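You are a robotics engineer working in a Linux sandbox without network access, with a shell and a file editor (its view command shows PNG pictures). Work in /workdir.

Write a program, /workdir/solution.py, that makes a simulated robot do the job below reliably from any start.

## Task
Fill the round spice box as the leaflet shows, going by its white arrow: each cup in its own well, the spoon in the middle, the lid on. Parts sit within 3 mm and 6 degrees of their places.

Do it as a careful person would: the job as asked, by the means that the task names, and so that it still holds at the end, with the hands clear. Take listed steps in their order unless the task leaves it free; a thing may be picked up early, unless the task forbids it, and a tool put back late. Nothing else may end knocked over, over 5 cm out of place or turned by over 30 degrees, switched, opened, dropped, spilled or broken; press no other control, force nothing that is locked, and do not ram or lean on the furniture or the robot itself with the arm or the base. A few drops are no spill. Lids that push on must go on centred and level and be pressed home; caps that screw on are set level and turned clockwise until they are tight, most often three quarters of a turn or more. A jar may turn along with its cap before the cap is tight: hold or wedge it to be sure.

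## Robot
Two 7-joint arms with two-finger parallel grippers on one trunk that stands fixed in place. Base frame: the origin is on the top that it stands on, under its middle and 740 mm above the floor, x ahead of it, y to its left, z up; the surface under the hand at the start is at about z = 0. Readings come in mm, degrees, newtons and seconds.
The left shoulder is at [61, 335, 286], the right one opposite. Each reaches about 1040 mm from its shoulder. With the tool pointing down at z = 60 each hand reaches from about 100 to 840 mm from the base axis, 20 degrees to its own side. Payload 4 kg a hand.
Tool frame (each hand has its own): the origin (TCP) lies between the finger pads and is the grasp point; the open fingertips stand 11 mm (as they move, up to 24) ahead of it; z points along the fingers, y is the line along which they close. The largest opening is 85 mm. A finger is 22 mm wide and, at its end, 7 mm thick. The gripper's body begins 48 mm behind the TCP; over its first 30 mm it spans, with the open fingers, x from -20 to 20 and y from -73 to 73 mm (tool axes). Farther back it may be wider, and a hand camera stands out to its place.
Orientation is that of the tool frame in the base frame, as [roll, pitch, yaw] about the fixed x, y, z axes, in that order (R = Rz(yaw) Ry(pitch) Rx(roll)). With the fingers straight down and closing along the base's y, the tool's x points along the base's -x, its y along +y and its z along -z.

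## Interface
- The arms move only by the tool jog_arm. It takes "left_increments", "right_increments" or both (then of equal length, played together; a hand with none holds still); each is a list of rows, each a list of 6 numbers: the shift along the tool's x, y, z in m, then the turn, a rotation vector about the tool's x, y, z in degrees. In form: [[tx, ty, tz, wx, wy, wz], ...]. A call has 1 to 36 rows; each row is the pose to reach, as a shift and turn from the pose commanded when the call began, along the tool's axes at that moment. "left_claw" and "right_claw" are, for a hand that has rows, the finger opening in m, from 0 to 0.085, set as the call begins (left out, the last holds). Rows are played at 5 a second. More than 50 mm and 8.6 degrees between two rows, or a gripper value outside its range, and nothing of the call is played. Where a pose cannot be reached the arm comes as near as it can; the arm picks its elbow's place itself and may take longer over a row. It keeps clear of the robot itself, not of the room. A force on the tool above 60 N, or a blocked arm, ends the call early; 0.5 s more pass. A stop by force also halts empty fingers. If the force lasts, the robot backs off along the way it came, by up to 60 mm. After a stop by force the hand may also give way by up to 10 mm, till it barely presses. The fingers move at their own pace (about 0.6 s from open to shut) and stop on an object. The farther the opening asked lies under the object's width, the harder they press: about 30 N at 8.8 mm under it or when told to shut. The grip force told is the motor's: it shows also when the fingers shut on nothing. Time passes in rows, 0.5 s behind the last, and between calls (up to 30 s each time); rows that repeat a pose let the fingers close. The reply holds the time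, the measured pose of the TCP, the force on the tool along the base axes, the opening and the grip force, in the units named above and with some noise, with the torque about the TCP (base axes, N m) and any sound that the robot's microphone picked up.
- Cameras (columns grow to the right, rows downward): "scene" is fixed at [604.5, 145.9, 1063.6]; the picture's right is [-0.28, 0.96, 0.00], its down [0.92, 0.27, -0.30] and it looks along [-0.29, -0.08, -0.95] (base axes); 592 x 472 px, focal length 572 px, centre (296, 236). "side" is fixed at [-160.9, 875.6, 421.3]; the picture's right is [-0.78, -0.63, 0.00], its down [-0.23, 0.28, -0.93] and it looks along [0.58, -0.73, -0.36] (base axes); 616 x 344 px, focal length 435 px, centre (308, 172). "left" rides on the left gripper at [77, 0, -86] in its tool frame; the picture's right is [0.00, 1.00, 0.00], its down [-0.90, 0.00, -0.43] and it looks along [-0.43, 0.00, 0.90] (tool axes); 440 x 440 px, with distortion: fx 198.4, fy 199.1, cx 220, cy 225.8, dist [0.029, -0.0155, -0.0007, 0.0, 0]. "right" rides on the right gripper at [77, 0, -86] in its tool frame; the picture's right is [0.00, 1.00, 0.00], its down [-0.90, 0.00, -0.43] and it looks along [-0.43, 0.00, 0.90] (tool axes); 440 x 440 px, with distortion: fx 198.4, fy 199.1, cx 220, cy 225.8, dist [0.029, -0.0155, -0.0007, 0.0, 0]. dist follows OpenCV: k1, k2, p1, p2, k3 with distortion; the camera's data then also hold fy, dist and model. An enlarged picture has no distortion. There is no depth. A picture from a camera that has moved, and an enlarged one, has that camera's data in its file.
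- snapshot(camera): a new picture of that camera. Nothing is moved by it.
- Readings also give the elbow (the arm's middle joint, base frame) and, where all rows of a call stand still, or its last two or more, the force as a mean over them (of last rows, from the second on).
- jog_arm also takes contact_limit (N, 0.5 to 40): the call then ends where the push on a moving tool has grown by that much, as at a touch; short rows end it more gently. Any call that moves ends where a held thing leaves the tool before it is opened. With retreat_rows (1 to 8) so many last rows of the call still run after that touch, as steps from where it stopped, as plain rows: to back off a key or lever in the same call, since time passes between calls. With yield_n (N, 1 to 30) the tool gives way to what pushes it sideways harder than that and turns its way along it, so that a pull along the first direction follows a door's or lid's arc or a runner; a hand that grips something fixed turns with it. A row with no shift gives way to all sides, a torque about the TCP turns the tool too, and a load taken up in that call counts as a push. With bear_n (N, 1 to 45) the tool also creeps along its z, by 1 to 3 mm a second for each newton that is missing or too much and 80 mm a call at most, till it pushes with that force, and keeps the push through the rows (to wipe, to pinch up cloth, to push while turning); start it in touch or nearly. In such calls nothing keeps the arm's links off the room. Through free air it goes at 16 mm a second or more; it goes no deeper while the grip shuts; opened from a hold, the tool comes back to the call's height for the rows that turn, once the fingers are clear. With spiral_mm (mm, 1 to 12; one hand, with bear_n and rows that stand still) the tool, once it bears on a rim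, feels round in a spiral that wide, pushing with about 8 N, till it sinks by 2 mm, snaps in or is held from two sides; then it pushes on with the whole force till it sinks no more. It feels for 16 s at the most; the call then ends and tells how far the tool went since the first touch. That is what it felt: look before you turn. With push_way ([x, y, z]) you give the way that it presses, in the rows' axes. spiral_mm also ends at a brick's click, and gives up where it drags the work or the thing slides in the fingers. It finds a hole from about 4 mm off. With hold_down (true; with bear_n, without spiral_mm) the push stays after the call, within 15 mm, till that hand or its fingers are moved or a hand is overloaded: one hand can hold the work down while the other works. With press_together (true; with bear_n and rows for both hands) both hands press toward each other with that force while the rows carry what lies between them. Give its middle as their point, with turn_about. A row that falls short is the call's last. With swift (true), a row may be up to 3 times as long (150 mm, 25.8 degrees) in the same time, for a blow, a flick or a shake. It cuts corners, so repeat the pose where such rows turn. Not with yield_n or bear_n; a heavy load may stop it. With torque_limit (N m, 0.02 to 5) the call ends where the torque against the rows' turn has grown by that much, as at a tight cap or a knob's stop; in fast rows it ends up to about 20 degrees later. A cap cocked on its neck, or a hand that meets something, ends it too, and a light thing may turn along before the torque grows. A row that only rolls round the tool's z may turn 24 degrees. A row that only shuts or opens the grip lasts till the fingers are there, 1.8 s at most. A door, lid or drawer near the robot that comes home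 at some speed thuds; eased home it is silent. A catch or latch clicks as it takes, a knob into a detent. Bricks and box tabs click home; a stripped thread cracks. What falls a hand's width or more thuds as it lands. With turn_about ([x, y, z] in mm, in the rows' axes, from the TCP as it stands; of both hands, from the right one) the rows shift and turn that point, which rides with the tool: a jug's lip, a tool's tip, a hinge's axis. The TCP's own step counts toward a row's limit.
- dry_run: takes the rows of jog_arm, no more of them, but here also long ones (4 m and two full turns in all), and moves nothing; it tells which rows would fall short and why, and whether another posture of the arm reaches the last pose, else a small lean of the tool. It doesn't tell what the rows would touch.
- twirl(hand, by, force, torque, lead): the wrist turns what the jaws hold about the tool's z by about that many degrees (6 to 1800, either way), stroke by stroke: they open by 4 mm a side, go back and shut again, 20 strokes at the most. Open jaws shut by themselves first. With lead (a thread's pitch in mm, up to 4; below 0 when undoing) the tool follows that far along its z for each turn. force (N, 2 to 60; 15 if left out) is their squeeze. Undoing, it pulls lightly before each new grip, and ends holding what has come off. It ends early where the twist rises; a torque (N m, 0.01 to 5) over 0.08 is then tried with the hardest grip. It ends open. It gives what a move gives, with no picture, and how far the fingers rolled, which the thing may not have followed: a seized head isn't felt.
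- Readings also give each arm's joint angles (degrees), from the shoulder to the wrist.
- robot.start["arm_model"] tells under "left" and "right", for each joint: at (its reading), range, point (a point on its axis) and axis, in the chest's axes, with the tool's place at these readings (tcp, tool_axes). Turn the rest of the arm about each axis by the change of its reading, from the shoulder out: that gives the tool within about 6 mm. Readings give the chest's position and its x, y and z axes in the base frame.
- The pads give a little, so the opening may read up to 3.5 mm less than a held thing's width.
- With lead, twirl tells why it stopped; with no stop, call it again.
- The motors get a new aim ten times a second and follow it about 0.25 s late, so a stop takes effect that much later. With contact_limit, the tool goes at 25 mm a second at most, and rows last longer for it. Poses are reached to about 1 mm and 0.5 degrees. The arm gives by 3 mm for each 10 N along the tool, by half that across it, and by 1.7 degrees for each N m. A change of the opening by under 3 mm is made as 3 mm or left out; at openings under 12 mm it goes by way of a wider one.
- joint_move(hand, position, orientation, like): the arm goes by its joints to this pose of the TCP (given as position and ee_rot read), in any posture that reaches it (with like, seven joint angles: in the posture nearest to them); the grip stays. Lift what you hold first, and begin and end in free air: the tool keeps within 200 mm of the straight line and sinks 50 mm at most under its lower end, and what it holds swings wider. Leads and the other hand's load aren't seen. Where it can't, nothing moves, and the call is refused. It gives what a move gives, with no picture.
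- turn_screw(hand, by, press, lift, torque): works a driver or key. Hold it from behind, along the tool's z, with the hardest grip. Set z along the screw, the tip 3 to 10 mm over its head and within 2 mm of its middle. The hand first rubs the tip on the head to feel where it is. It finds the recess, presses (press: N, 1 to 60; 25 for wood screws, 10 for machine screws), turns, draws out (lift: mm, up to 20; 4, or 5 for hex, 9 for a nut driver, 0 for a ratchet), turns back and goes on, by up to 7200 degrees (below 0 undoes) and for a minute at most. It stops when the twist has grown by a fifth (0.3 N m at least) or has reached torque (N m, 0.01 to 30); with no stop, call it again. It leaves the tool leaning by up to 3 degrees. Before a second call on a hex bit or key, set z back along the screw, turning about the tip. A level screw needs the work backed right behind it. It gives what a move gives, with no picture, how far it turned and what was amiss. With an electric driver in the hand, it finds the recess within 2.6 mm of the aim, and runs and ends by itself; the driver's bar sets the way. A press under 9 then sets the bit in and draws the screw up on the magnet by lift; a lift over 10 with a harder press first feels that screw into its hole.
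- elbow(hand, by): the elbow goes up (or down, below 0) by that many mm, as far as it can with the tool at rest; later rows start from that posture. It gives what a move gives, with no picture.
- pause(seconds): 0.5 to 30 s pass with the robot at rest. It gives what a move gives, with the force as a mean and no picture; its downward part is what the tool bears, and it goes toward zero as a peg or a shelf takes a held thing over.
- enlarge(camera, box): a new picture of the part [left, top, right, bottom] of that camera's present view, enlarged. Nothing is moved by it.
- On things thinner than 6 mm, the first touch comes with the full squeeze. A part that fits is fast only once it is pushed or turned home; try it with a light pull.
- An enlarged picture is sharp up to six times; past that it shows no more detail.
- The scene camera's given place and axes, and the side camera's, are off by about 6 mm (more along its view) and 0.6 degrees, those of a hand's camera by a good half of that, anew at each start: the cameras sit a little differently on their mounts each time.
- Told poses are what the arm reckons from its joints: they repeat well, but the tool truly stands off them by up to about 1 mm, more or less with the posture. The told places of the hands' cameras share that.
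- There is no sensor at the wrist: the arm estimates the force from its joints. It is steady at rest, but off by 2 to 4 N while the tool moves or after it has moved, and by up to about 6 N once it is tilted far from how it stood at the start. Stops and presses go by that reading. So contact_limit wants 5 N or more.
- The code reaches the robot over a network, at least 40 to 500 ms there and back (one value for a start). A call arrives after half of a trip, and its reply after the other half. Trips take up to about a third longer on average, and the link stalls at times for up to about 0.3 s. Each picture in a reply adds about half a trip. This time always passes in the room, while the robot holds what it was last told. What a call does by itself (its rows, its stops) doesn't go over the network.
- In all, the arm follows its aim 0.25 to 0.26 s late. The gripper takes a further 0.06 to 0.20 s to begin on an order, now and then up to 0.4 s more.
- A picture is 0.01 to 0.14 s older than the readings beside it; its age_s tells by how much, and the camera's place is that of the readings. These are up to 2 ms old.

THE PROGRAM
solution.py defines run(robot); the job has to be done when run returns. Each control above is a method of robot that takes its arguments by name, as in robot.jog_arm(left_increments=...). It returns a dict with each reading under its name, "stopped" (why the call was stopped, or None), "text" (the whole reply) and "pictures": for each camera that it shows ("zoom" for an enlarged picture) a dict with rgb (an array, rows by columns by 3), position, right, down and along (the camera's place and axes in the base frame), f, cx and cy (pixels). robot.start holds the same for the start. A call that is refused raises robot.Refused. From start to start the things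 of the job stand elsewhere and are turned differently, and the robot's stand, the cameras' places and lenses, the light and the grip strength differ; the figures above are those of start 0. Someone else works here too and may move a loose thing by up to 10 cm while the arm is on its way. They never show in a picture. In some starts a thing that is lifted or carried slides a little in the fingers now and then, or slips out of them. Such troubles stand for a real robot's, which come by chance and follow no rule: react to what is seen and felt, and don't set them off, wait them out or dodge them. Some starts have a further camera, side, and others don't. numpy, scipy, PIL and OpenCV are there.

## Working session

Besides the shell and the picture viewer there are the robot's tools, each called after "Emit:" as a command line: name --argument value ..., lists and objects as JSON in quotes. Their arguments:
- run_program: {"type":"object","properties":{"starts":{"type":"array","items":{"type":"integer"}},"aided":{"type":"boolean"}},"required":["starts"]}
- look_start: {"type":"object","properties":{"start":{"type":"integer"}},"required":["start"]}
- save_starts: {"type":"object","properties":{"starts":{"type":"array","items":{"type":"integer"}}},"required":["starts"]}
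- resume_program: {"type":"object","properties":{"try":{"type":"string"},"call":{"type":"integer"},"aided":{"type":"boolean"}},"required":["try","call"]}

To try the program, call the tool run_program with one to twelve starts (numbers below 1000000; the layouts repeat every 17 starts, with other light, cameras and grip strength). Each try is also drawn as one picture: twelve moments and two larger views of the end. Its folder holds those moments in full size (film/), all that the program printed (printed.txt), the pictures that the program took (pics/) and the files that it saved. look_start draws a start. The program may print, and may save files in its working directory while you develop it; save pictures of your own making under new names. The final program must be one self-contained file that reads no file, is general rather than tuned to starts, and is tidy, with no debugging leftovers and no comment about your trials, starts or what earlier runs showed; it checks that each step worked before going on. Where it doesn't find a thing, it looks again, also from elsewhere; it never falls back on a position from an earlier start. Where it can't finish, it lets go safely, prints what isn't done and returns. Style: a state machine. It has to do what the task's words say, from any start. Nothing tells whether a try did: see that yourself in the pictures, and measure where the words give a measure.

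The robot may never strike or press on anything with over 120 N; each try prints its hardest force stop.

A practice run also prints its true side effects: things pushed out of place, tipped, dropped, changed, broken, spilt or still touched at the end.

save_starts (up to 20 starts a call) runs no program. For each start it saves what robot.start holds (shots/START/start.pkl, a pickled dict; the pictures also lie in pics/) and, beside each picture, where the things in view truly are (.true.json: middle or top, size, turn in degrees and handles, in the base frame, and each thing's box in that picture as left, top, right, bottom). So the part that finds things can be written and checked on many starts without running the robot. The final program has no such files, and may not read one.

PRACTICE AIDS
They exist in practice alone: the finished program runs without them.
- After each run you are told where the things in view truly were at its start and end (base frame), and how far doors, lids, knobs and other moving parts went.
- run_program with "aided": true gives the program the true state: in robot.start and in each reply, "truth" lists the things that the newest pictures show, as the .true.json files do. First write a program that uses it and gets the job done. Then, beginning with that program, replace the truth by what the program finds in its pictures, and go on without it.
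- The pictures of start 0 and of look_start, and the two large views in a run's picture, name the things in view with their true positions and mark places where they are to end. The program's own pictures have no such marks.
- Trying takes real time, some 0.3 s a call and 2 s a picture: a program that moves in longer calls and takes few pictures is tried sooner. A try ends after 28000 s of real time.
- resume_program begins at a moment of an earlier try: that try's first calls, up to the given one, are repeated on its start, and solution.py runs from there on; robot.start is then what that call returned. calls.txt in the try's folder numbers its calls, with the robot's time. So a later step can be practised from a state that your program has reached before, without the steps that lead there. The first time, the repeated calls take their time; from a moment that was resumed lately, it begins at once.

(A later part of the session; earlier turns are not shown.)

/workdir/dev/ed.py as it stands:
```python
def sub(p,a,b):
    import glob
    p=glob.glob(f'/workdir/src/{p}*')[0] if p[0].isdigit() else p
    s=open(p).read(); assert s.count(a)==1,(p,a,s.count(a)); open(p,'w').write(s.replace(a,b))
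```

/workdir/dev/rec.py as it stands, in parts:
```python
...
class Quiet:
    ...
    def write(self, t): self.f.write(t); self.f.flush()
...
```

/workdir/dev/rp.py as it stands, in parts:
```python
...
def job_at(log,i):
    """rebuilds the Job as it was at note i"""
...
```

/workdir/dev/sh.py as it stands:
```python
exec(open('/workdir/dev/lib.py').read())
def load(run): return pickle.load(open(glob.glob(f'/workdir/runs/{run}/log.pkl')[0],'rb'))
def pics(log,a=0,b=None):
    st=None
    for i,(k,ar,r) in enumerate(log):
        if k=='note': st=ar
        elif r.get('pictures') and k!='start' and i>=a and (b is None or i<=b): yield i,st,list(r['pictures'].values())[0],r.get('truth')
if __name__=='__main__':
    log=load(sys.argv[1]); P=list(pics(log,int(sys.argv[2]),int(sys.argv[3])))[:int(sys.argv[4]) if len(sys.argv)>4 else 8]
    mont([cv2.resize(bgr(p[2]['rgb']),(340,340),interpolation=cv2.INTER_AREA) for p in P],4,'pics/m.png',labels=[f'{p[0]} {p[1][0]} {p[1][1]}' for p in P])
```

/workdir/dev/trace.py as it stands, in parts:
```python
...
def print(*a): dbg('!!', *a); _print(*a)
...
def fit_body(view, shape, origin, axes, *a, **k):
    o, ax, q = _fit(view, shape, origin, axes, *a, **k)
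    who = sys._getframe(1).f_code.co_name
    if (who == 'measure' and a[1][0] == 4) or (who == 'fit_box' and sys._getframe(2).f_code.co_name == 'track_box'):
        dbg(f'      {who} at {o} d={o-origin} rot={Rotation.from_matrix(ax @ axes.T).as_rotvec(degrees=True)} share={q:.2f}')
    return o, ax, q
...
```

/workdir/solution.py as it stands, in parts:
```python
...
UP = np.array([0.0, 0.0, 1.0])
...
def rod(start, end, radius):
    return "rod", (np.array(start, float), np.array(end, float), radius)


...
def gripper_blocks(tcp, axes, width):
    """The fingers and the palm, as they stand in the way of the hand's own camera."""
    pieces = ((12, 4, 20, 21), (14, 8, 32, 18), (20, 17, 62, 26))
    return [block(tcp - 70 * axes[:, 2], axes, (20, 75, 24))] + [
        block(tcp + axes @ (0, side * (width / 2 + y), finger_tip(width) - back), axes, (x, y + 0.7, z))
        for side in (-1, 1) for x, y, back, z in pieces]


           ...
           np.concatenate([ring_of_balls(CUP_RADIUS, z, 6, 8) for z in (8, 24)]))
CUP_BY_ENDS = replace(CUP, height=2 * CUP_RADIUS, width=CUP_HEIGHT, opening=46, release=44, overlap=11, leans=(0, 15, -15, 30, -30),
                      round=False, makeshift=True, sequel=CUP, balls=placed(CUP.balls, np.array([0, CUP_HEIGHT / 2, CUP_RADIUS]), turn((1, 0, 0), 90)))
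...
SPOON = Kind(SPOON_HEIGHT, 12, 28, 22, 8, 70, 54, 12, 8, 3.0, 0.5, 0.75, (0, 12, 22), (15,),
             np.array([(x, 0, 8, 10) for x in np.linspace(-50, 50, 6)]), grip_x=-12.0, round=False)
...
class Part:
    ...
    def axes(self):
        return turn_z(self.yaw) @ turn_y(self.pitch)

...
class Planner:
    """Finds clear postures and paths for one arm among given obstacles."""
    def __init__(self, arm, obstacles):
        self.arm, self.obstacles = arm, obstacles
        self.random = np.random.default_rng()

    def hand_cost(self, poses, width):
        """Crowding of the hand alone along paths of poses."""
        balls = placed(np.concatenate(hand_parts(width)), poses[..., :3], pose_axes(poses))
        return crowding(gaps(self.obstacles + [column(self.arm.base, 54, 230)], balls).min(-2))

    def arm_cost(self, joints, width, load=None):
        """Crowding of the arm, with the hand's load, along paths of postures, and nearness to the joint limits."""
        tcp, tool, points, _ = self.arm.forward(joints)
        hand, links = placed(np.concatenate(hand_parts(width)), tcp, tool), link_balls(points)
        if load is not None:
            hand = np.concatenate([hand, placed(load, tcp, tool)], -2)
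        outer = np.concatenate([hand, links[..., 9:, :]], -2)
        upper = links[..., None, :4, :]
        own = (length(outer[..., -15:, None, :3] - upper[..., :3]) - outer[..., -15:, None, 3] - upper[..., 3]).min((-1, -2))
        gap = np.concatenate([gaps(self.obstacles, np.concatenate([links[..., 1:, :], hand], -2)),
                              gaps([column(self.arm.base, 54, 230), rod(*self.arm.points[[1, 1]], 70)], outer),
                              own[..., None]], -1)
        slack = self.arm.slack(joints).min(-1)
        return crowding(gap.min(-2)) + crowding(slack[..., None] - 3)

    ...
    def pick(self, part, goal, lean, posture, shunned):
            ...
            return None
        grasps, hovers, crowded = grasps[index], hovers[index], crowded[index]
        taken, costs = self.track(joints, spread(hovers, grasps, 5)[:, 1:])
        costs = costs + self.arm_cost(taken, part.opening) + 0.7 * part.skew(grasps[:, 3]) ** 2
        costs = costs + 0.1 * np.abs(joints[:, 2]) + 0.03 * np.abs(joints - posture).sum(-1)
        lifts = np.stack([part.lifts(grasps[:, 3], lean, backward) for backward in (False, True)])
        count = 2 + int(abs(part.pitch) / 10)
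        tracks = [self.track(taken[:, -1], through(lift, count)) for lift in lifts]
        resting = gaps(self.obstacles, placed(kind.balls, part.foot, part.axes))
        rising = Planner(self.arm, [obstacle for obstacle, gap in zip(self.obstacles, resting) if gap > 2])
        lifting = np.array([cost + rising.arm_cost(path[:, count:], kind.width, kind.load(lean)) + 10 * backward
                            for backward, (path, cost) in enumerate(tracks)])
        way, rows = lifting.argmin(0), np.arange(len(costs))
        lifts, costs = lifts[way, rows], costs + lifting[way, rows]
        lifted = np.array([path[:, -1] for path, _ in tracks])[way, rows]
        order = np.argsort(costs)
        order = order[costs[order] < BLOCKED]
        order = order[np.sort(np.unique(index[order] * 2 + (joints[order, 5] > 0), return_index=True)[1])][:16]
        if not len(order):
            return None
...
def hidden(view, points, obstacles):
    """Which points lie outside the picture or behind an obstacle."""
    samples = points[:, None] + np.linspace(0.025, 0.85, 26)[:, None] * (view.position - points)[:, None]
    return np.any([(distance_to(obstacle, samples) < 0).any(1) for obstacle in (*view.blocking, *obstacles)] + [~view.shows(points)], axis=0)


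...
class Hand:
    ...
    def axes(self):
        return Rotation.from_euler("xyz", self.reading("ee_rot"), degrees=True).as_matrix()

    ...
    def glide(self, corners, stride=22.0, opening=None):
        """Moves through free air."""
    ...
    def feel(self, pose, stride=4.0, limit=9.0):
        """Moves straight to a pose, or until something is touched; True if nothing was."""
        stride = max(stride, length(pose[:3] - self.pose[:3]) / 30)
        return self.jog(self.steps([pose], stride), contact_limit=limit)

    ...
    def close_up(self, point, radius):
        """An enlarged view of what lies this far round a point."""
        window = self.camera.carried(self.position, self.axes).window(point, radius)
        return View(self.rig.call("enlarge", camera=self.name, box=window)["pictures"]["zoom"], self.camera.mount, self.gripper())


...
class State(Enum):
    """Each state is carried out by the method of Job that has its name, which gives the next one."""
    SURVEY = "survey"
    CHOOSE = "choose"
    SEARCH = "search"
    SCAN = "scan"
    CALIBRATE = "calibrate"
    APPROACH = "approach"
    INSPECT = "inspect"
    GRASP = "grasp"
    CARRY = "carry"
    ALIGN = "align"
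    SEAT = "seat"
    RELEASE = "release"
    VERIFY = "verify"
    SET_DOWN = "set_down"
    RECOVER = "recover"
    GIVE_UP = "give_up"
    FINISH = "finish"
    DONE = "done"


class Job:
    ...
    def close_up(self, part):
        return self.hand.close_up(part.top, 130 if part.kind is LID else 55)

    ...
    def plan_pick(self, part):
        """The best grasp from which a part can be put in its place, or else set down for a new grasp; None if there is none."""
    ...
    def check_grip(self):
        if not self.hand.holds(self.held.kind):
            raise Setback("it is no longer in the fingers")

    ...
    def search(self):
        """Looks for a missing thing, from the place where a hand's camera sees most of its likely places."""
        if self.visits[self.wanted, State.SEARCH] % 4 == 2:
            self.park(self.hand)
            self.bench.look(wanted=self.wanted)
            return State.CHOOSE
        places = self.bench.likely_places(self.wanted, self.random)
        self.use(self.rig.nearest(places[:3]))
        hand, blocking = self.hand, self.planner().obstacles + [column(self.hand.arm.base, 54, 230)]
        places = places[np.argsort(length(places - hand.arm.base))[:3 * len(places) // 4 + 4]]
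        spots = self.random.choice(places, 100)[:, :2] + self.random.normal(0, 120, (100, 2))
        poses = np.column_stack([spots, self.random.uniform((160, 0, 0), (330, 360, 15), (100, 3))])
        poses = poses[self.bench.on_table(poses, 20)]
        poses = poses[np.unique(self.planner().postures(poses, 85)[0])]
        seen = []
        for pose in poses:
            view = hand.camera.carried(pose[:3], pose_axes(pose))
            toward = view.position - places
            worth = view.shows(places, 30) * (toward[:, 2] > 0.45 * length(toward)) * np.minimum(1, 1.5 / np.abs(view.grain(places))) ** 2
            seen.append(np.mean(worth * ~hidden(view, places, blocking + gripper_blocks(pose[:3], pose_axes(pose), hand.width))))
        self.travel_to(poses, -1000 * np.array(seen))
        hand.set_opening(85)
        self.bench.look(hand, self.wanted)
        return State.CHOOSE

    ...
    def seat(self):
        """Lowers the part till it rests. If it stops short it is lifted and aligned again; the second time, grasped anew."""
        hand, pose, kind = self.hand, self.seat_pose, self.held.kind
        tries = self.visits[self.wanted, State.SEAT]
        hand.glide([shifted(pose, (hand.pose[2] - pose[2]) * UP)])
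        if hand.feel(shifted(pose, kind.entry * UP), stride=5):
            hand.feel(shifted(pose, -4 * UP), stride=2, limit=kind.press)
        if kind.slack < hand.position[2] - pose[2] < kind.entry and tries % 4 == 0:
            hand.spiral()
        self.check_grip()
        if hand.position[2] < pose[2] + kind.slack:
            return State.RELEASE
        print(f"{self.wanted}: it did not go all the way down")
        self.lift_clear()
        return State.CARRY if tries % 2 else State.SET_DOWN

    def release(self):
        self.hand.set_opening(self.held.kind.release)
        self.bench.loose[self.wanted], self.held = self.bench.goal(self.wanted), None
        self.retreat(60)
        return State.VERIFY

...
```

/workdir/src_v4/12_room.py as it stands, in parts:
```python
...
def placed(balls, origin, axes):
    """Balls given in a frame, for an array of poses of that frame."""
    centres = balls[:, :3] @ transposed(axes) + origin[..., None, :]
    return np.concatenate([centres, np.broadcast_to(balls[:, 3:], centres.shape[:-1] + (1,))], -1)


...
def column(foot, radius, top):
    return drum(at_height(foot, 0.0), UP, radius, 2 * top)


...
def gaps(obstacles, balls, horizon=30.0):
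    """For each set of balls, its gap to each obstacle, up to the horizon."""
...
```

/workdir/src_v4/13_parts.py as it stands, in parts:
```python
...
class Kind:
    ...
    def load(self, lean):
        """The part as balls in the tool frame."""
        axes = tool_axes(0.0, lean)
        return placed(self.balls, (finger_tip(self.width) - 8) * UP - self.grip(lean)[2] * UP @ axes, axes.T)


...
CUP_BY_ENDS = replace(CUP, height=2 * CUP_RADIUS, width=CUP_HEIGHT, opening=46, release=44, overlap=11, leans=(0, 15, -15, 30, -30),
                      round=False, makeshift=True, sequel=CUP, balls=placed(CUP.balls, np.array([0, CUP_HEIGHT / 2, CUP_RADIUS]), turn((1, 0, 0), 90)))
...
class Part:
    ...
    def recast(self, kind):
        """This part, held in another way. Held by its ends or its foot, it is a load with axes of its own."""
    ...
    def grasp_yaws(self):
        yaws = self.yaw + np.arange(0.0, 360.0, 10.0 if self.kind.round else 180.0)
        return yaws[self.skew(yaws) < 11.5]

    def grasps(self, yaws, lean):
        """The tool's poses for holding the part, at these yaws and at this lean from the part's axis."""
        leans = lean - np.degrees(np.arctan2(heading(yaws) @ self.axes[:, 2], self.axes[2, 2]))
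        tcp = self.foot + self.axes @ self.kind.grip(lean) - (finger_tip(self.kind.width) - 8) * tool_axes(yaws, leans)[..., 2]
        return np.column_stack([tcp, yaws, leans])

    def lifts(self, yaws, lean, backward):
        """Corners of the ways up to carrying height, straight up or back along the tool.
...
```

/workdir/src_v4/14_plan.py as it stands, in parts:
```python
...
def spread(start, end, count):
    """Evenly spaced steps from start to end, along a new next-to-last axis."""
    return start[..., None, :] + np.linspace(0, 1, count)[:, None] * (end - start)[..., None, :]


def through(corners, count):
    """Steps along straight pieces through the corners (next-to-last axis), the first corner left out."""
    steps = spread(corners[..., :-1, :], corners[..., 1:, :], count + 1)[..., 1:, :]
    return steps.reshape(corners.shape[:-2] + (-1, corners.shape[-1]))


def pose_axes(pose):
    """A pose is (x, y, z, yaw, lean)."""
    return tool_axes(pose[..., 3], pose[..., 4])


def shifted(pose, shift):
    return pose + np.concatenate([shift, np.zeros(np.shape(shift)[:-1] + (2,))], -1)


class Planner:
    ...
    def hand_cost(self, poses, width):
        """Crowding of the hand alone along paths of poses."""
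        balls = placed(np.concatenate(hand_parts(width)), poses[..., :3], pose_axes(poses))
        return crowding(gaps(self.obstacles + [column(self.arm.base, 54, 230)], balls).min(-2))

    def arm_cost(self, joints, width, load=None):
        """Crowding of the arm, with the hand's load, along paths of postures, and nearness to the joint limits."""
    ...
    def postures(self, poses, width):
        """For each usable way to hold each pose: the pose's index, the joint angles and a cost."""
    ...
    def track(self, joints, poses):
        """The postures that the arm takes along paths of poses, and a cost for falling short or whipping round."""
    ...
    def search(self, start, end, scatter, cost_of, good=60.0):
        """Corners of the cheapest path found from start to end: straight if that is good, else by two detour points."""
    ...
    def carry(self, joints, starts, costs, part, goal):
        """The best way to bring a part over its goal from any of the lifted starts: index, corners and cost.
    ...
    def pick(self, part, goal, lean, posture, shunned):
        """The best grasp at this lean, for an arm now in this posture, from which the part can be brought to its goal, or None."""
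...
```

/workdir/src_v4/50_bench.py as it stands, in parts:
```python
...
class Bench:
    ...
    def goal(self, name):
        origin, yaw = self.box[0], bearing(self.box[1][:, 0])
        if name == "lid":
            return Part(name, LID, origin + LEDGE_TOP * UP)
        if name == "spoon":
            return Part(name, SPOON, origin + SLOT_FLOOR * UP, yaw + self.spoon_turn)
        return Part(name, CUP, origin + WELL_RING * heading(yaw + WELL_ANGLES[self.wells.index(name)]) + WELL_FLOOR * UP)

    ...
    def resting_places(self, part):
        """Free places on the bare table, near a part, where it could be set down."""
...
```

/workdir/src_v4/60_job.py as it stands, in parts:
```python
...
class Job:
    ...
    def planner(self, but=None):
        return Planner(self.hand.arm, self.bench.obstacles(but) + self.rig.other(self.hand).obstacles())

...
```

View /workdir/runs/034_start116/film.png

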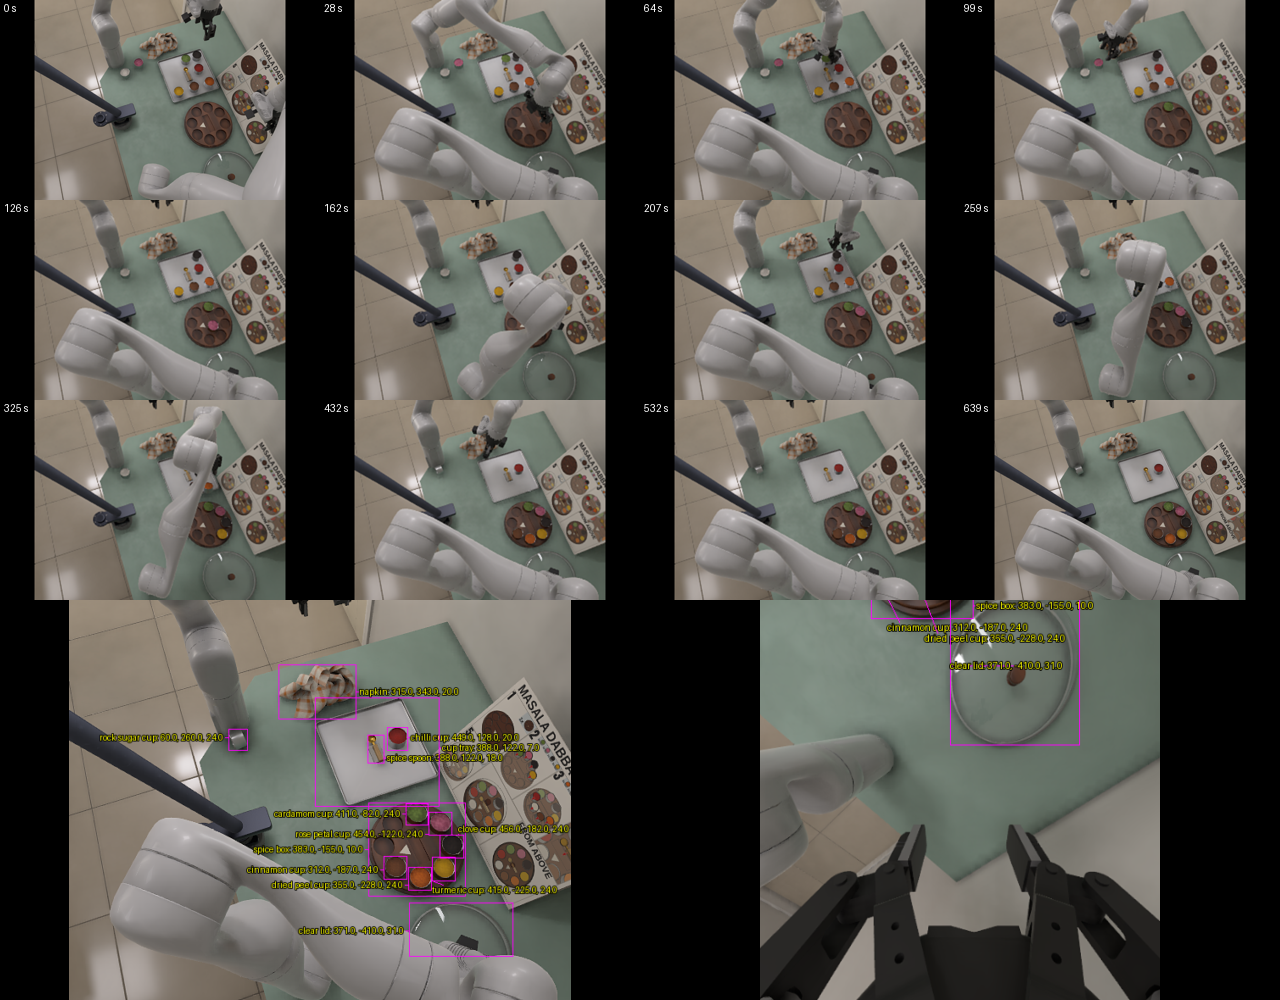

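```bash
cd /workdir && export OMP_NUM_THREADS=1 && cat > /tmp/t1.py <<'E'
exec(open('/workdir/dev/rp.py').read())
log=load('034_start116')
for i in range(289,302):
    k,a,r=log[i]
    if k in('jog_arm',): print(i,k,len(a.get('left_increments',[])),r['clock'],r['left_position'],r['left_ee_rot'],r['left_width'],r['left_gripper_force'],r['stopped'], [l for l in r['text'].splitlines() if 'sound' in l.lower() or 'hear' in l.lower()])
print(np.array(log[297][1]['left_increments']).round(3)[:10])
# all natural slips so far
import re
for d in sorted(glob.glob('/workdir/runs/0*/out.txt')):
    t=open(d).read()
    if 'DROP' in t or 'SLIP' in t: continue
    L=t.splitlines()
    for n,l in enumerate(L):
        if l.startswith('!!') and ('left the tool' in l or 'no longer' in l):
            name=l[3:].split(':')[0]
            nxt=[x for x in L[n:] if re.search(name+r' inspect \[',x) or 'toppled' in x][:1]
            print(d.split('/')[-2],name,'|',nxt and nxt[0].strip()[-60:])
E
python /tmp/t1.py
```

```text
290 jog_arm 5 402.7 [92.3, 209.3, 64.4] [179.9, -31.8, 110.0] 66.3 0.1 None []
292 jog_arm 11 405.8 [87.3, 223.8, 39.0] [179.9, -31.8, 110.0] 66.3 0.0 None []
293 jog_arm 4 407.6 [87.3, 223.7, 39.0] [179.8, -31.8, 110.0] 47.6 43.9 None []
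294 jog_arm 9 410.1 [87.7, 224.0, 92.4] [179.8, -31.8, 110.0] 47.6 44.6 None []
297 jog_arm 15 413.0 [124.5, 133.9, 92.4] [179.7, -32.3, 142.5] 36.4 0.0 stopped in row 7 (left hand): the held thing left the tool; the commanded pose is now the measured one []
299 jog_arm 8 415.3 [154.4, 111.0, 152.1] [179.8, -32.2, 142.3] 36.4 0.1 None []
[[ -0.01   0.    -0.01   1.5    0.    -2.4 ]
 [ -0.02   0.    -0.01   4.49   0.    -7.19]
 [ -0.04   0.    -0.02   7.49   0.   -11.99]
 [ -0.05   0.    -0.03  10.49   0.   -16.78]
 [ -0.07   0.    -0.04  13.48   0.   -21.58]
 [ -0.08   0.    -0.05  16.48   0.   -26.37]
 [ -0.09   0.    -0.06  19.47  -0.   -31.17]
 [ -0.11   0.01  -0.07  22.47   0.   -35.96]
 [ -0.12   0.01  -0.08  25.47   0.   -40.76]
 [ -0.14   0.01  -0.09  28.46   0.   -45.55]]
013_start14 chilli | []
022_start300 chilli |  cpu=0.8 chilli inspect [446.2 266.7   4.1] yaw -133 pitch 0
022_start301 clove | 52 cpu=1.2 clove inspect [438.9 308.6   4. ] yaw -66 pitch 0
022_start303 clove | 215 cpu=1.1 clove inspect [184.4  -9.3   0.3] yaw 55 pitch 0
022_start303 rock sugar | pu=0.7 rock sugar inspect [ 89.6 231.4  -0.3] yaw 50 pitch 0
022_start304 cardamom | cpu=1.4 cardamom inspect [330.3 205.5   5.1] yaw -78 pitch 0
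022_start304 clove | 4 cpu=1.1 clove inspect [350.2 305.3   4.1] yaw -114 pitch 0
022_start304 lid |  cpu=0.8 lid inspect [ 388.9 -317.7    0.4] yaw -138 pitch 0
022_start305 clove | 58 cpu=0.8 clove inspect [466.1 304.7   3.9] yaw 121 pitch 0
022_start307 rock sugar | u=0.9 rock sugar inspect [332.5 339.3   7.7] yaw 165 pitch 0
023_start308 turmeric |  cpu=0.6 turmeric inspect [123.7 225.9   0.5] yaw 79 pitch 0
023_start309 rock sugar | u=1.3 rock sugar inspect [238.5  34.9   1.8] yaw -90 pitch 0
023_start313 chilli | 94 cpu=1.0 chilli inspect [472.5 220.8   4.6] yaw 51 pitch 0
024_start310 rose petal | u=0.8 rose petal inspect [173.3 255.6   0.8] yaw -71 pitch 0
024_start310 clove | 8 cpu=1.0 clove inspect [468.9 303.9   4.2] yaw -109 pitch 0
024_start310 rock sugar | u=0.9 rock sugar inspect [310.5 193.2   4.8] yaw 104 pitch 0
026_start334 rose petal | =0.5 rose petal inspect [203.5 308.7   0.5] yaw -119 pitch 0
026_start334 rose petal | u=1.0 rose petal inspect [198.5 247.5   0.6] yaw -40 pitch 0
026_start334 rose petal | toppled [185.5 223.4  23.8] yaw 27 pitch 91 share 0.63
034_start109 cinnamon | cpu=4.5 cinnamon inspect [399.1 119.2   9.9] yaw 90 pitch 14
034_start116 rose petal | .1 rose petal inspect [ 389.9 -177.1   20.6] yaw -81 pitch 0
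034_start116 dried peel | u=4.3 dried peel inspect [452.    7.5  12. ] yaw 90 pitch 19
034_start116 rock sugar | toppled [ 59.3 259.9  24.7] yaw 9 pitch 90 share 0.71
```

```bash
cd /workdir && for f in runs/02[0-4]_*/out.txt runs/034_*/out.txt; do grep -B1 -A1 "spoon align" $f | grep -v "spoon align\|^--" | tr '\n' ' ' | sed 's/held at \[[^]]*\]//; s/[0-9]* t=[0-9]* cpu=[0-9.]*//' | cut -c1-140; echo " $f" | sed 's/runs.//; s/.out.txt//'; done | grep seat | tail -60
```

```text
      align at [314.4   0.   56.1] d=[-0.1 -0.2  0.3] rot=[-0.1 -0.   0. ] share=0.72  spoon seat [ 0.2 -0.5  5.1] w 12.0       align at [31
      fit at [358.1  57.8  55.1] d=[ 0.  -0.2  0.4] rot=[-0.3  0.   0.1] share=1.00  spoon seat [-0.1 -0.   0.5] w 12.0 
      fit at [373.8 -51.8  55.4] d=[ 0.  -0.2  0.4] rot=[ 0.  0. -0.] share=1.00  spoon seat [ 0.6 -0.2 -0.1] w 11.9 
      fit at [319.3  -3.3  54.8] d=[ 0.  -0.2  0.3] rot=[-0.2  0.   0. ] share=1.00  spoon seat [-0.4  0.2  0.3] w 11.9 
      fit at [ 381.7 -159.6   54.5] d=[-0.1  0.5  0.1] rot=[-0.7 -0.1  0. ] share=0.39  spoon seat [ 0.2  0.4 -0.6] w 12.0 
      fit at [355.2 -65.3  54.8] d=[ 0.1 -0.3  0.5] rot=[-0.3  0.  -0. ] share=0.97  spoon seat [ 0.5 -0.8  0.6] w 12.2 
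      fit at [349.5 -75.1  54.1] d=[-0.3 -0.2 -0.6] rot=[-0.7 -0.1  0. ] share=0.98  spoon seat [-0.2 -0.3 -1.2] w 12.1 
      fit at [371.4  46.6  54.2] d=[-0.2  0.  -0. ] rot=[-0.1 -0.1 -0.2] share=0.45  spoon seat [ 0.3  0.2 -0.1] w 12.1 
      fit at [364.7  43.9  54.4] d=[-0.  -0.1  0.1] rot=[-0.1 -0.  -0.1] share=0.97  spoon seat [ 0.3 -0.1  0.2] w 11.9 
       d=[0. 0. 0.] rot=[0. 0. 0.]  spoon seat [ 0.3 -0.4 -0.8] w 12.0 
       d=[-0.7 -0.1 -0.6] rot=[0.  2.2 0.2]  spoon seat [ 0.4 -0.5 -0.6] w 11.9 
       d=[-1.1 -0.4 -3.1] rot=[ 0.1  3.7 -0.1]  spoon seat [0.3 0.2 1. ] w 12.0 
       d=[-0.8 -0.6 -1. ] rot=[0.2 2.  0.1]  spoon seat [ 0.4  0.1 -1. ] w 12.0 
       d=[1.  0.1 1.2] rot=[-0.1  0.2  0.2]  spoon seat [ 0.4 -0.3 -0.6] w 12.0 
       d=[ 0.9 -0.2  1.4] rot=[ 0.1 -0.1 -0.1]  spoon seat [-0.2 -0.2  0.2] w 11.9 
       d=[-1.1  0.1 -1. ] rot=[-0.1  2.5 -0. ]  spoon seat [-0.2  0.1 -0.5] w 11.9 
       d=[-1.7 -0.6 -1.6] rot=[ 0.2  2.3 -0.3]  spoon seat [ 0.1 -0.4 -0.6] w 12.0 
       d=[-1.6 -0.6 -2.1] rot=[ 0.2  3.8 -0.1]  spoon seat [-0.2  0.1 -0.6] w 12.0 
       d=[0.5 0.4 0.7] rot=[-0.1 -0.3  0.3]  spoon seat [ 0.4 -0.   0.4] w 12.0 
       d=[ 1.1 -0.2 -1.7] rot=[ 0.1 -3.2 -0. ]  spoon seat [ 0.5 -0.5  0.2] w 12.0 
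       d=[0.2 0.2 0.5] rot=[-0.1  0.   0.1]  spoon seat [-0.1 -0.1 -0.2] w 12.0 
       d=[-1.4  0.5 -2.9] rot=[-0.1  3.4  0.4]  spoon seat [ 0.1  0.5 -1.5] w 12.0 
       d=[ 0.6 -0.2  1. ] rot=[ 0.1 -0.5 -0.3]  spoon seat [ 0.  -0.   0.3] w 12.0 
       d=[-0.6 -0.5 -0.9] rot=[ 0.2  2.1 -0.1]  spoon seat [-0.2  0.1  0.2] w 11.8 
       d=[-0.6 -1.  -1.6] rot=[ 0.3  2.3 -0.3]  spoon seat [ 0.8 -0.4 -0.8] w 12.0 
       d=[ 0.4 -0.5  0.7] rot=[ 0.2 -0.5 -0.6]  spoon seat [ 0.1 -0.2  0.4] w 11.9 
       d=[-0.2  0.4 -1. ] rot=[-0.2  2.2 -0.4]  spoon seat [ 0.1  0.  -0.1] w 12.1 
       d=[-1.5  0.5 -1.8] rot=[-0.2  3.9 -0.1]  spoon seat [ 0.5 -0.5 -0.1] w 12.0 
       d=[ 0.7 -0.2  0.6] rot=[ 0.1 -0.8 -0.3]  spoon seat [-0.1 -0.6  0.3] w 12.0 
       d=[ 0.2  0.  -0.1] rot=[ 0.  -0.4  0.1]  spoon seat [ 0.1 -0.5 -0.1] w 12.0 
       d=[ 0.2  0.2 -0.2] rot=[-0.  -0.6  0.1]  spoon seat [ 0.4 -0.2 -0.2] w 12.0 
       d=[2.6 0.7 3. ] rot=[-0.2 -1.   0.6]  spoon seat [-0.3  0.3  2.1] w 11.9 
       d=[-1.2  0.5 -0.7] rot=[-0.2  1.8  0.4]  spoon seat [ 0.3  0.  -1.6] w 12.0 
       d=[0.1 0.5 0.5] rot=[-0.2  0.3  0.6]  spoon seat [-0.1 -0.6 -0.1] w 12.1 
       d=[-0.1  0.5 -1.2] rot=[-0.1  1.8  0.2]  spoon seat [-0.1 -0.2 -1.7] w 12.2 
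       d=[ 0.1 -0.3 -0. ] rot=[0.1 1.2 0.1]  spoon seat [ 0.1 -0.1 -0.3] w 12.0 
       d=[ 0.6 -0.2  1. ] rot=[ 0.1  0.2 -0.2]  spoon seat [ 0.  -0.3  0.5] w 11.9 
```

```bash
cd /workdir && export OMP_NUM_THREADS=1 && cat > /tmp/t1.py <<'E'
exec(open('/workdir/dev/rp.py').read())
log=load('034_start116')
for i in (333,338):
    j=job_at(log,i); p=j.bench.loose['rock sugar']
    print(i,p.middle,p.yaw,p.pitch, j.hand.name)
    q=p.recast(CUP_BY_ENDS); pl=j.planner('rock sugar'); goal=j.bench.resting_places(q)[0]
    for lean in (30,-30,45,-45,60,-60):
        g=q.grasps(q.grasp_yaws(),lean); h=shifted(g,-70*pose_axes(g)[...,2]); poses=spread(h,g,4)
        pk=pl.pick(q,goal,lean,j.hand.joints,[])
        print(lean,g[:,3].round(),pl.hand_cost(poses,46).round(), len(pl.postures(g,46)[0]), pk and (pk.grasp,pk.crowding,pk.cost))
E
python /tmp/t1.py; grep -n "" runs/034_start116/calls.txt | sed -n '215,250p' | cut -c1-160; ls runs/034_start116
```

```text
333 [ 59.28 259.89  24.68] 189.2382906264915 90.31061761350772 left
30 [279. 459.] [5247. 1953.] 0 None
-30 [279. 459.] [  20. 5247.] 0 None
45 [279. 459.] [8036.   19.] 6 None
-45 [279. 459.] [  19. 8036.] 7 None
60 [279. 459.] [13302.    30.] 6 None
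-60 [279. 459.] [ 2259. 13342.] 7 None
338 [ 59.28 259.89  24.68] 189.2382906264915 90.31061761350772 right
30 [279. 459.] [11668.  3018.] 0 None
-30 [279. 459.] [ 1870. 10718.] 0 None
45 [279. 459.] [12606.  1842.] 0 None
-45 [279. 459.] [ 1843. 11046.] 0 None
60 [279. 459.] [15935.  1798.] 0 None
-60 [279. 459.] [ 4027. 14392.] 0 None
215:215 413.0 s jog_arm
216:216 415.3 s jog_arm
217:217 415.4 s snapshot
218:218 419.9 s joint_move
219:219 421.6 s jog_arm
220:220 421.7 s snapshot
221:221 422.5 s enlarge
222:222 424.3 s jog_arm
223:223 424.4 s enlarge
224:224 426.1 s jog_arm
225:225 431.5 s jog_arm
226:226 431.6 s snapshot
227:227 436.1 s joint_move
228:228 437.8 s jog_arm
229:229 437.9 s snapshot
230:230 439.3 s enlarge
231:231 448.5 s joint_move
232:232 450.0 s jog_arm
233:233 450.1 s snapshot
234:234 450.9 s enlarge
235:235 453.2 s joint_move
236:236 454.6 s jog_arm
237:237 454.8 s snapshot
238:238 455.7 s enlarge
239:239 461.8 s joint_move
240:240 463.2 s jog_arm
241:241 463.4 s snapshot
242:242 464.9 s enlarge
243:243 468.9 s snapshot
244:244 474.3 s joint_move
245:245 474.8 s snapshot
246:246 477.2 s jog_arm
247:247 477.3 s snapshot
248:248 479.1 s snapshot
249:249 481.3 s joint_move
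250:250 481.9 s snapshot
calls.txt
film
film.png
log.pkl
out.txt
pics
printed.txt
solution.py
```

```bash
cd /workdir && export OMP_NUM_THREADS=1 && cat > /tmp/t1.py <<'E'
exec(open('/workdir/dev/rp.py').read())
log=load('034_start116')
j=job_at(log,333); p=j.bench.loose['rock sugar']
q=p.recast(CUP_BY_ENDS); pl=j.planner('rock sugar'); goal=j.bench.resting_places(q)[0]; print(goal.foot)
for lean,k in ((-45,0),(45,1),(60,1),(-52,0),(52,1)):
    g=q.grasps(q.grasp_yaws(),lean)[k:k+1]; h=shifted(g,-70*pose_axes(g)[...,2])
    idx,J,c=pl.postures(h,46); print(lean,g.round(),len(idx),c.round())
    if not len(idx): continue
    taken,cost=pl.track(J,spread(h[idx],g[idx],5)[:,1:]); print('  down',cost.round(),pl.arm_cost(taken,46).round())
    for b in (False,True):
        L=q.lifts(g[idx,3],lean,b); path,c2=pl.track(taken[:,-1],through(L,2)); print('  lift',b,c2.round(),pl.arm_cost(path[:,2:],32).round(),pl.arm_cost(path[:,2:],32,q.kind.load(lean)).round())
        print('  carry',pl.carry(path[:,-1],L[:,-1],np.zeros(len(L)),q,goal)[2])
print(gaps(pl.obstacles, placed(q.kind.balls,q.foot,q.axes)).round(), gaps([column(pl.arm.base,54,230)], placed(q.kind.balls,q.foot,q.axes)))
E
python /tmp/t1.py; sed -n '205,216p' runs/034_start116/calls.txt
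```

```text
[180. 100.   0.]
-45 [[ 61. 249.  62. 279. -45.]] 7 [ 6.  9. 10. 13. 13. 20. 25.]
  down [1. 1. 1. 2. 2. 1. 1.] [29. 28. 31. 27. 27. 31. 37.]
  lift False [1. 1. 1. 1. 1. 1. 1.] [37. 36. 39. 35. 35. 41. 47.] [1503. 1501. 1504. 1500. 1500. 1506. 1512.]
  carry 30.367595859271095
  lift True [1. 1. 1. 2. 2. 1. 1.] [37. 36. 39. 35. 35. 41. 46.] [1503. 1501. 1504. 1500. 1500. 1506. 1511.]
  carry 13.719303666206475
45 [[ 61. 249.  62. 459.  45.]] 6 [10. 11. 12. 12. 19. 25.]
  down [1. 1. 2. 2. 1. 1.] [27. 30. 26. 26. 31. 36.]
  lift False [1. 1. 1. 1. 1. 1.] [41. 49. 40. 40. 51. 52.] [1503. 1506. 1502. 1502. 1507. 1514.]
  carry 27.960978955158954
  lift True [1. 1. 2. 2. 1. 1.] [36. 39. 35. 35. 41. 46.] [1501. 1504. 1500. 1500. 1506. 1511.]
  carry 14.193592626866886
60 [[ 61. 246.  59. 459.  60.]] 6 [16. 16. 17. 17. 28. 36.]
  down [1. 1. 1. 1. 1. 1.] [31. 35. 36. 32. 47. 55.]
  lift False [1. 1. 1. 1. 1. 1.] [27. 29. 31. 28. 44. 54.] [1496. 1498. 1500. 1497. 1513. 1523.]
  carry 29.43982023582953
  lift True [2. 1. 1. 2. 1. 1.] [30. 34. 36. 32. 49. 58.] [1499. 1503. 1505. 1501. 1518. 1528.]
  carry 23.284950171825148
-52 [[ 61. 247.  61. 279. -52.]] 0 []
52 [[ 61. 247.  61. 459.  52.]] 6 [11. 11. 12. 13. 21. 28.]
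  down [1. 1. 1. 1. 1. 1.] [21. 22. 20. 20. 32. 38.]
  lift False [1. 1. 1. 1. 1. 1.] [30. 31. 29. 29. 42. 50.] [1496. 1498. 1496. 1496. 1508. 1516.]
  carry 27.35331485693274
  lift True [1. 1. 1. 1. 1. 1.] [30. 31. 29. 29. 42. 50.] [1496. 1498. 1496. 1496. 1509. 1516.]
  carry 16.879326804089594
[ 3. 30. 30. 30. 30. 30. 30. 30. 30. 30. 30. 30. 30. 30. 30. 30. 30. 30. 30. 30. 30. 30. 30. 30. 30. 30. 30. 30. 30. 30. 30. 30. 30. 30. 30. 30. 30. 30. 30. 30. 30. 30.] [-8.94 30.  ]
205 398.9 s joint_move
206 400.4 s jog_arm
207 400.5 s snapshot
208 400.9 s enlarge
209 402.7 s jog_arm
210 402.8 s enlarge
211 405.8 s jog_arm
212 407.6 s jog_arm
213 410.1 s jog_arm
214 411.2 s dry_run
215 413.0 s jog_arm
216 415.3 s jog_arm
```

```bash
cd /workdir && export OMP_NUM_THREADS=1 && cat > dev/mkgrip.py <<'E'
exec(open('/workdir/dev/rp.py').read())
log=load('034_start116')
open('/workdir/solution.py','w').write(f'''
A={log[293][1]!r}
B={log[294][1]!r}
C={log[297][1]!r}
def run(robot):
    A['left_claw']={sys.argv[1]}
    for a in (A,B,C):
        if a is C: robot.pause(seconds=1.0)
        r=robot.jog_arm(**a); print(r['clock'],r['left_position'],r['left_width'],r['left_gripper_force'],r['stopped'])
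    robot.pause(seconds=3)
''')
E
python dev/mkgrip.py 0.0445; tail -8 solution.py
```

```text
B={'left_increments': [[0.006359031170798459, 0.0, -0.010176577153877112, 0.0, 0.0, 0.0], [0.009109373486343787, 0.0, -0.014578044928127018, 0.0, 0.0, 0.0], [0.014610058117434436, 0.0, -0.023380980476626814, 0.0, 0.0, 0.0], [0.02011074274852509, 0.0, -0.03218391602512663, 0.0, 0.0, 0.0], [0.02561142737961574, 0.0, -0.04098685157362642, 0.0, 0.0, 0.0], [0.02836176969516107, 0.0, -0.04538831934787633, 0.0, 0.0, 0.0], [0.02836176969516107, 0.0, -0.04538831934787633, 0.0, 0.0, 0.0], [0.02836176969516107, 0.0, -0.04538831934787633, 0.0, 0.0, 0.0], [0.02836176969516107, 0.0, -0.04538831934787633, 0.0, 0.0, 0.0]]}
C={'left_increments': [[-0.007210896235847139, 0.0003295110085622318, -0.004505868057579211, 1.498030813015492, 0.0, -2.3973504356361297], [-0.021632688707541415, 0.0009885330256866822, -0.013517604172737629, 4.4940924390465, 1.5960990720736655e-15, -7.192051306908426], [-0.03605448117923569, 0.0016475550428111316, -0.02252934028789605, 7.490154065077498, 0.0, -11.986752178180712], [-0.05047627365092994, 0.002306577059935591, -0.03154107640305445, 10.486215691108503, 1.6223380002943609e-15, -16.781453049453003], [-0.06489806612262422, 0.002965599077060042, -0.040552812518212876, 13.482277317139507, 0.0, -21.576153920725293], [-0.07931985859431849, 0.00362462109418449, -0.049564548633371286, 16.478338943170495, 1.671116015905454e-15, -26.37085479199755], [-0.09374165106601273, 0.0042836431113089405, -0.058576284748529696, 19.4744005692015, -1.7047877102646098e-15, -31.165555663269853], [-0.10816344353770703, 0.004942665128433402, -0.06758802086368812, 22.470462195232493, 0.0, -35.96025653454212], [-0.12258523600940127, 0.005601687145557835, -0.07659975697884654, 25.466523821263493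, 0.0, -40.75495740581441], [-0.13700702848109558, 0.006260709162682304, -0.08561149309400497, 28.462585447294476, 0.0, -45.54965827708667], [-0.15142882095278984, 0.006919731179806767, -0.09462322920916338, 31.4586470733255, -9.574909051625994e-16, -50.34435914835899], [-0.16585061342448412, 0.0075787531969312, -0.10363496532432181, 34.4547086993565, 0.0, -55.13906001963127], [-0.18027240589617838, 0.008237775214055668, -0.11264670143948022, 37.45077032538749, 0.0, -59.93376089090355], [-0.1946941983678726, 0.008896797231180129, -0.12165843755463861, 40.4468319514185, 0.0, -64.72846176217584], [-0.20911599083956692, 0.009555819248304584, -0.13067017366979702, 43.44289357744949, -2.297881379607143e-15, -69.5231626334481]]}
def run(robot):
    A['left_claw']=0.0445
    for a in (A,B,C):
        if a is C: robot.pause(seconds=1.0)
        r=robot.jog_arm(**a); print(r['clock'],r['left_position'],r['left_width'],r['left_gripper_force'],r['stopped'])
    robot.pause(seconds=3)
```

Emit:
resume_program --try "034_start116" --call 211

```text
start 116: the program ran to its end; ended at 417 s after 5 calls; force stops 0; side effects: none; picture: runs/035_start116/film.png
truly, at the start (base frame, mm): spice box middle [383.0, -155.0, 10.0], turned -88.0 degrees; turmeric cup middle [306.0, 40.0, 20.0], turned -90.0 degrees; clove cup middle [470.0, 204.0, 20.0], turned -90.0 degrees; rose petal cup middle [168.0, 263.0, 16.0], turned -67.0 degrees; cardamom cup middle [407.0, 202.0, 20.0], turned -84.0 degrees; chilli cup middle [449.0, 128.0, 20.0], turned 24.0 degrees; rock sugar cup middle [85.0, 231.0, 16.0], turned 44.0 degrees; cinnamon cup middle [388.0, 40.0, 20.0], turned -90.0 degrees; dried peel cup middle [470.0, 40.0, 20.0], turned -90.0 degrees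; spice spoon middle [388.0, 122.0, 18.0], turned -90.0 degrees; clear lid middle [371.0, -410.0, 31.0], turned -91.0 degrees; spice box leaflet middle [620.0, -148.0, 133.0], turned -90.0 degrees; cup tray middle [388.0, 122.0, 7.0], turned -90.0 degrees; napkin middle [315.0, 343.0, 20.0], its own corners [[324.0, 357.0, 1.0], [218.0, 287.0, 3.0], [215.0, 383.0, 8.0], [319.0, 318.0, 54.0]], 19% lying open
truly, at the end (base frame, mm): spice box middle [383.0, -155.0, 10.0], turned -88.0 degrees; turmeric cup middle [415.0, -225.0, 24.0], turned -170.0 degrees; clove cup middle [456.0, -182.0, 24.0], turned -96.0 degrees; rose petal cup middle [454.0, -122.0, 24.0], turned 39.0 degrees; cardamom cup middle [411.0, -82.0, 24.0], turned -116.0 degrees; chilli cup middle [449.0, 128.0, 20.0], turned 24.0 degrees; rock sugar cup middle [15.0, 108.0, 16.0], turned -167.0 degrees; cinnamon cup middle [312.0, -187.0, 24.0], turned -80.0 degrees; dried peel cup middle [355.0, -228.0, 24.0], turned -150.0 degrees; spice spoon middle [388.0, 122.0, 18.0], turned -90.0 degrees; clear lid middle [371.0, -410.0, 31.0], turned -91.0 degrees; cup tray middle [388.0, 122.0, 7.0], turned -90.0 degrees; napkin middle [315.0, 343.0, 20.0], its own corners [[324.0, 357.0, 1.0], [218.0, 287.0, 3.0], [215.0, 383.0, 8.0], [319.0, 318.0, 54.0]], 19% lying open
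407.6 [87.5, 223.5, 39.1] 47.6 16.5 None
410.1 [87.8, 223.9, 92.3] 47.6 17.2 None
413.5 [124.1, 134.0, 92.4] 45.2 0.0 stopped in row 7 (left hand): the held thing left the tool; the commanded pose is now the measured one
```

```bash
cd /workdir && export OMP_NUM_THREADS=1 && cat > /tmp/e.py <<'E'
exec(open('/workdir/dev/ed.py').read())
sub('13','leans=(0, 15, -15, 30, -30)','leans=(0, 15, -15, 30, -30, 45, -45)')
sub('14','''        self.arm, self.obstacles = arm, obstacles
''','''        self.arm, self.obstacles, self.pillar = arm, obstacles, column(arm.base, 54, 230)
''')
sub('14','gaps(self.obstacles + [column(self.arm.base, 54, 230)], balls)','gaps(self.obstacles + [self.pillar], balls)')
sub('14','gaps([column(self.arm.base, 54, 230), rod(','gaps([self.pillar, rod(')
sub('14','''        resting = gaps(self.obstacles, placed(kind.balls, part.foot, part.axes))
        rising = Planner(self.arm, [obstacle for obstacle, gap in zip(self.obstacles, resting) if gap > 2])
        lifting = np.array([cost + rising.arm_cost(path[:, count:], kind.width, kind.load(lean)) + 10 * backward
''','''        at_pillar, *resting = gaps([self.pillar, *self.obstacles], placed(kind.balls, part.foot, part.axes))
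        rising = Planner(self.arm, [obstacle for obstacle, gap in zip(self.obstacles, resting) if gap > 2])
        load = kind.load(lean) - (0, 0, 0, max(2 - at_pillar, 0))
        lifting = np.array([cost + rising.arm_cost(path[:, count:], kind.width, load) + 10 * backward
''')
sub('60','''    SEAT = "seat"
''','''    SEAT = "seat"
    CENTRE = "centre"
''')
sub('60','''            return State.RELEASE
        print(''','''            return State.CENTRE if kind is SPOON else State.RELEASE
        print(''')
sub('60','''    def release(self):
''','''    def centre(self):
        """Shifts the spoon to the middle of its slot. Resting there it has a known height, so one view tells its place well."""
        hand, goal = self.hand, self.bench.goal("spoon")
        foot, _, share = fit_body([self.close_up(goal)], spoon_shape, goal.foot, goal.axes, np.array([3, 3, 0, 0, 0, 3]), (4, 3, 2, 1.5, 1))
        miss = (foot - goal.foot) @ goal.axes[:, 0]
        if share > SPOON.least_share and abs(miss) > 1.0:
            pose = shifted(hand.pose, -miss * goal.axes[:, 0])
            hand.glide([shifted(hand.pose, 3 * UP), shifted(pose, 3 * UP)])
            hand.feel(pose, stride=2, limit=SPOON.press)
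        self.check_grip()
        return State.RELEASE

    def release(self):
''')
sub('60','''        hand, blocking = self.hand, self.planner().obstacles + [column(self.hand.arm.base, 54, 230)]
''','''        hand, planner = self.hand, self.planner()
''')
sub('60','''        poses = poses[np.unique(self.planner().postures(poses, 85)[0])]
''','''        poses = poses[np.unique(planner.postures(poses, 85)[0])]
''')
sub('60','''            seen.append(np.mean(worth * ~hidden(view, places, blocking + gripper_blocks(pose[:3], pose_axes(pose), hand.width))))
''','''            blocking = [planner.pillar, *planner.obstacles, *gripper_blocks(pose[:3], pose_axes(pose), hand.width)]
            seen.append(np.mean(worth * ~hidden(view, places, blocking)))
''')
sub('/workdir/dev/trace.py',"""    if (who == 'measure' and""","""    if who == 'centre' or (who == 'measure' and""")
E
python /tmp/e.py; cat > /tmp/t1.py <<'E'
exec(open('/workdir/dev/rp.py').read())
log=load('034_start116')
j=job_at(log,333); p=j.bench.loose['rock sugar']
t=time.time(); pk=j.plan_pick(p.recast(CUP_BY_ENDS)); print(pk and (pk.grasp,pk.crowding,pk.cost,pk.backward),time.time()-t)
E
python /tmp/t1.py; cat src/*.py dev/trace.py > solution.py
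```

```text
(array([ 61.09, 248.77,  62.38, 279.24, -45.  ]), np.float64(19.342348030602782), np.float64(106.97298459815082), False) 2.037327289581299
```

Emit:
run_program --starts '[111,116]' --aided true

```text
start 111: the program ran to its end; ended at 473 s after 257 calls; force stops 0; side effects: none; picture: runs/036_start111/film.png
truly, at the start (base frame, mm): spice box middle [303.0, -108.0, 10.0], turned -86.0 degrees; turmeric cup middle [36.0, 199.0, 16.0], turned 86.0 degrees; clove cup middle [416.0, 247.0, 20.0], turned -91.0 degrees; rose petal cup middle [175.0, 254.0, 16.0], turned -133.0 degrees; cardamom cup middle [352.0, 246.0, 20.0], turned 3.0 degrees; chilli cup middle [414.0, 165.0, 20.0], turned -91.0 degrees; rock sugar cup middle [274.0, 160.0, 20.0], turned 146.0 degrees; cinnamon cup middle [331.0, 85.0, 20.0], turned -91.0 degrees; dried peel cup middle [421.0, 67.0, 20.0], turned -162.0 degrees; spice spoon middle [332.0, 167.0, 18.0], turned -91.0 degrees; clear lid middle [338.0, -368.0, 31.0], turned -90.0 degrees; spice box leaflet middle [575.0, -84.0, 133.0], turned -90.0 degrees; cup tray middle [333.0, 167.0, 7.0], turned -91.0 degrees; napkin middle [265.0, 393.0, 20.0], its own corners [[274.0, 407.0, 1.0], [168.0, 337.0, 3.0], [165.0, 433.0, 8.0], [269.0, 368.0, 54.0]], 19% lying open
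truly, at the end (base frame, mm): spice box middle [302.0, -107.0, 10.0], turned -85.0 degrees; turmeric cup middle [337.0, -176.0, 24.0], turned -148.0 degrees; clove cup middle [376.0, -131.0, 24.0], turned -87.0 degrees; rose petal cup middle [371.0, -72.0, 24.0], turned -124.0 degrees; cardamom cup middle [326.0, -33.0, 24.0], turned -26.0 degrees; chilli cup middle [267.0, -38.0, 24.0], turned -167.0 degrees; rock sugar cup middle [228.0, -83.0, 24.0], turned -171.0 degrees; cinnamon cup middle [233.0, -143.0, 24.0], turned 123.0 degrees; dried peel cup middle [277.0, -181.0, 24.0], turned -132.0 degrees; spice spoon middle [302.0, -107.0, 22.0], turned -86.0 degrees; clear lid middle [302.0, -107.0, 43.0], turned -26.0 degrees; napkin middle [265.0, 393.0, 20.0], its own corners [[274.0, 407.0, 1.0], [168.0, 337.0, 3.0], [165.0, 433.0, 8.0], [269.0, 368.0, 54.0]], 19% lying open; cup tray middle [333.0, 167.0, 7.0], turned -91.0 degrees
clove: it has been moved
The box is filled and its lid is on.

start 116: the program ran to its end; ended at 544 s after 287 calls; force stops 0; side effects: none; picture: runs/036_start116/film.png
truly, at the start (base frame, mm): spice box middle [383.0, -155.0, 10.0], turned -88.0 degrees; turmeric cup middle [306.0, 40.0, 20.0], turned -90.0 degrees; clove cup middle [470.0, 204.0, 20.0], turned -90.0 degrees; rose petal cup middle [168.0, 263.0, 16.0], turned -67.0 degrees; cardamom cup middle [407.0, 202.0, 20.0], turned -84.0 degrees; chilli cup middle [449.0, 128.0, 20.0], turned 24.0 degrees; rock sugar cup middle [85.0, 231.0, 16.0], turned 44.0 degrees; cinnamon cup middle [388.0, 40.0, 20.0], turned -90.0 degrees; dried peel cup middle [470.0, 40.0, 20.0], turned -90.0 degrees; spice spoon middle [388.0, 122.0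, 18.0], turned -90.0 degrees; clear lid middle [371.0, -410.0, 31.0], turned -91.0 degrees; spice box leaflet middle [620.0, -148.0, 133.0], turned -90.0 degrees; cup tray middle [388.0, 122.0, 7.0], turned -90.0 degrees; napkin middle [315.0, 343.0, 20.0], its own corners [[324.0, 357.0, 1.0], [218.0, 287.0, 3.0], [215.0, 383.0, 8.0], [319.0, 318.0, 54.0]], 19% lying open
truly, at the end (base frame, mm): spice box middle [383.0, -155.0, 10.0], turned -88.0 degrees; turmeric cup middle [416.0, -226.0, 24.0], turned -94.0 degrees; clove cup middle [457.0, -182.0, 24.0], turned -102.0 degrees; rose petal cup middle [453.0, -122.0, 24.0], turned 58.0 degrees; cardamom cup middle [410.0, -82.0, 24.0], turned -115.0 degrees; chilli cup middle [350.0, -84.0, 24.0], turned 78.0 degrees; rock sugar cup middle [310.0, -128.0, 24.0], turned -165.0 degrees; cinnamon cup middle [312.0, -188.0, 24.0], turned -90.0 degrees; dried peel cup middle [356.0, -228.0, 24.0], turned -118.0 degrees; spice spoon middle [383.0, -155.0, 22.0], turned -88.0 degrees; clear lid middle [383.0, -154.0, 43.0], turned -41.0 degrees; napkin middle [315.0, 343.0, 20.0], its own corners [[324.0, 357.0, 1.0], [218.0, 287.0, 3.0], [215.0, 383.0, 8.0], [319.0, 318.0, 54.0]], 19% lying open; cup tray middle [388.0, 122.0, 7.0], turned -90.0 degrees
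clove: stopped in row 8 (left hand): the held thing left the tool; the commanded pose is now the measured one
lid: stopped in row 9 (right hand): the held thing left the tool; the commanded pose is now the measured one
The box is filled and its lid is on.
```

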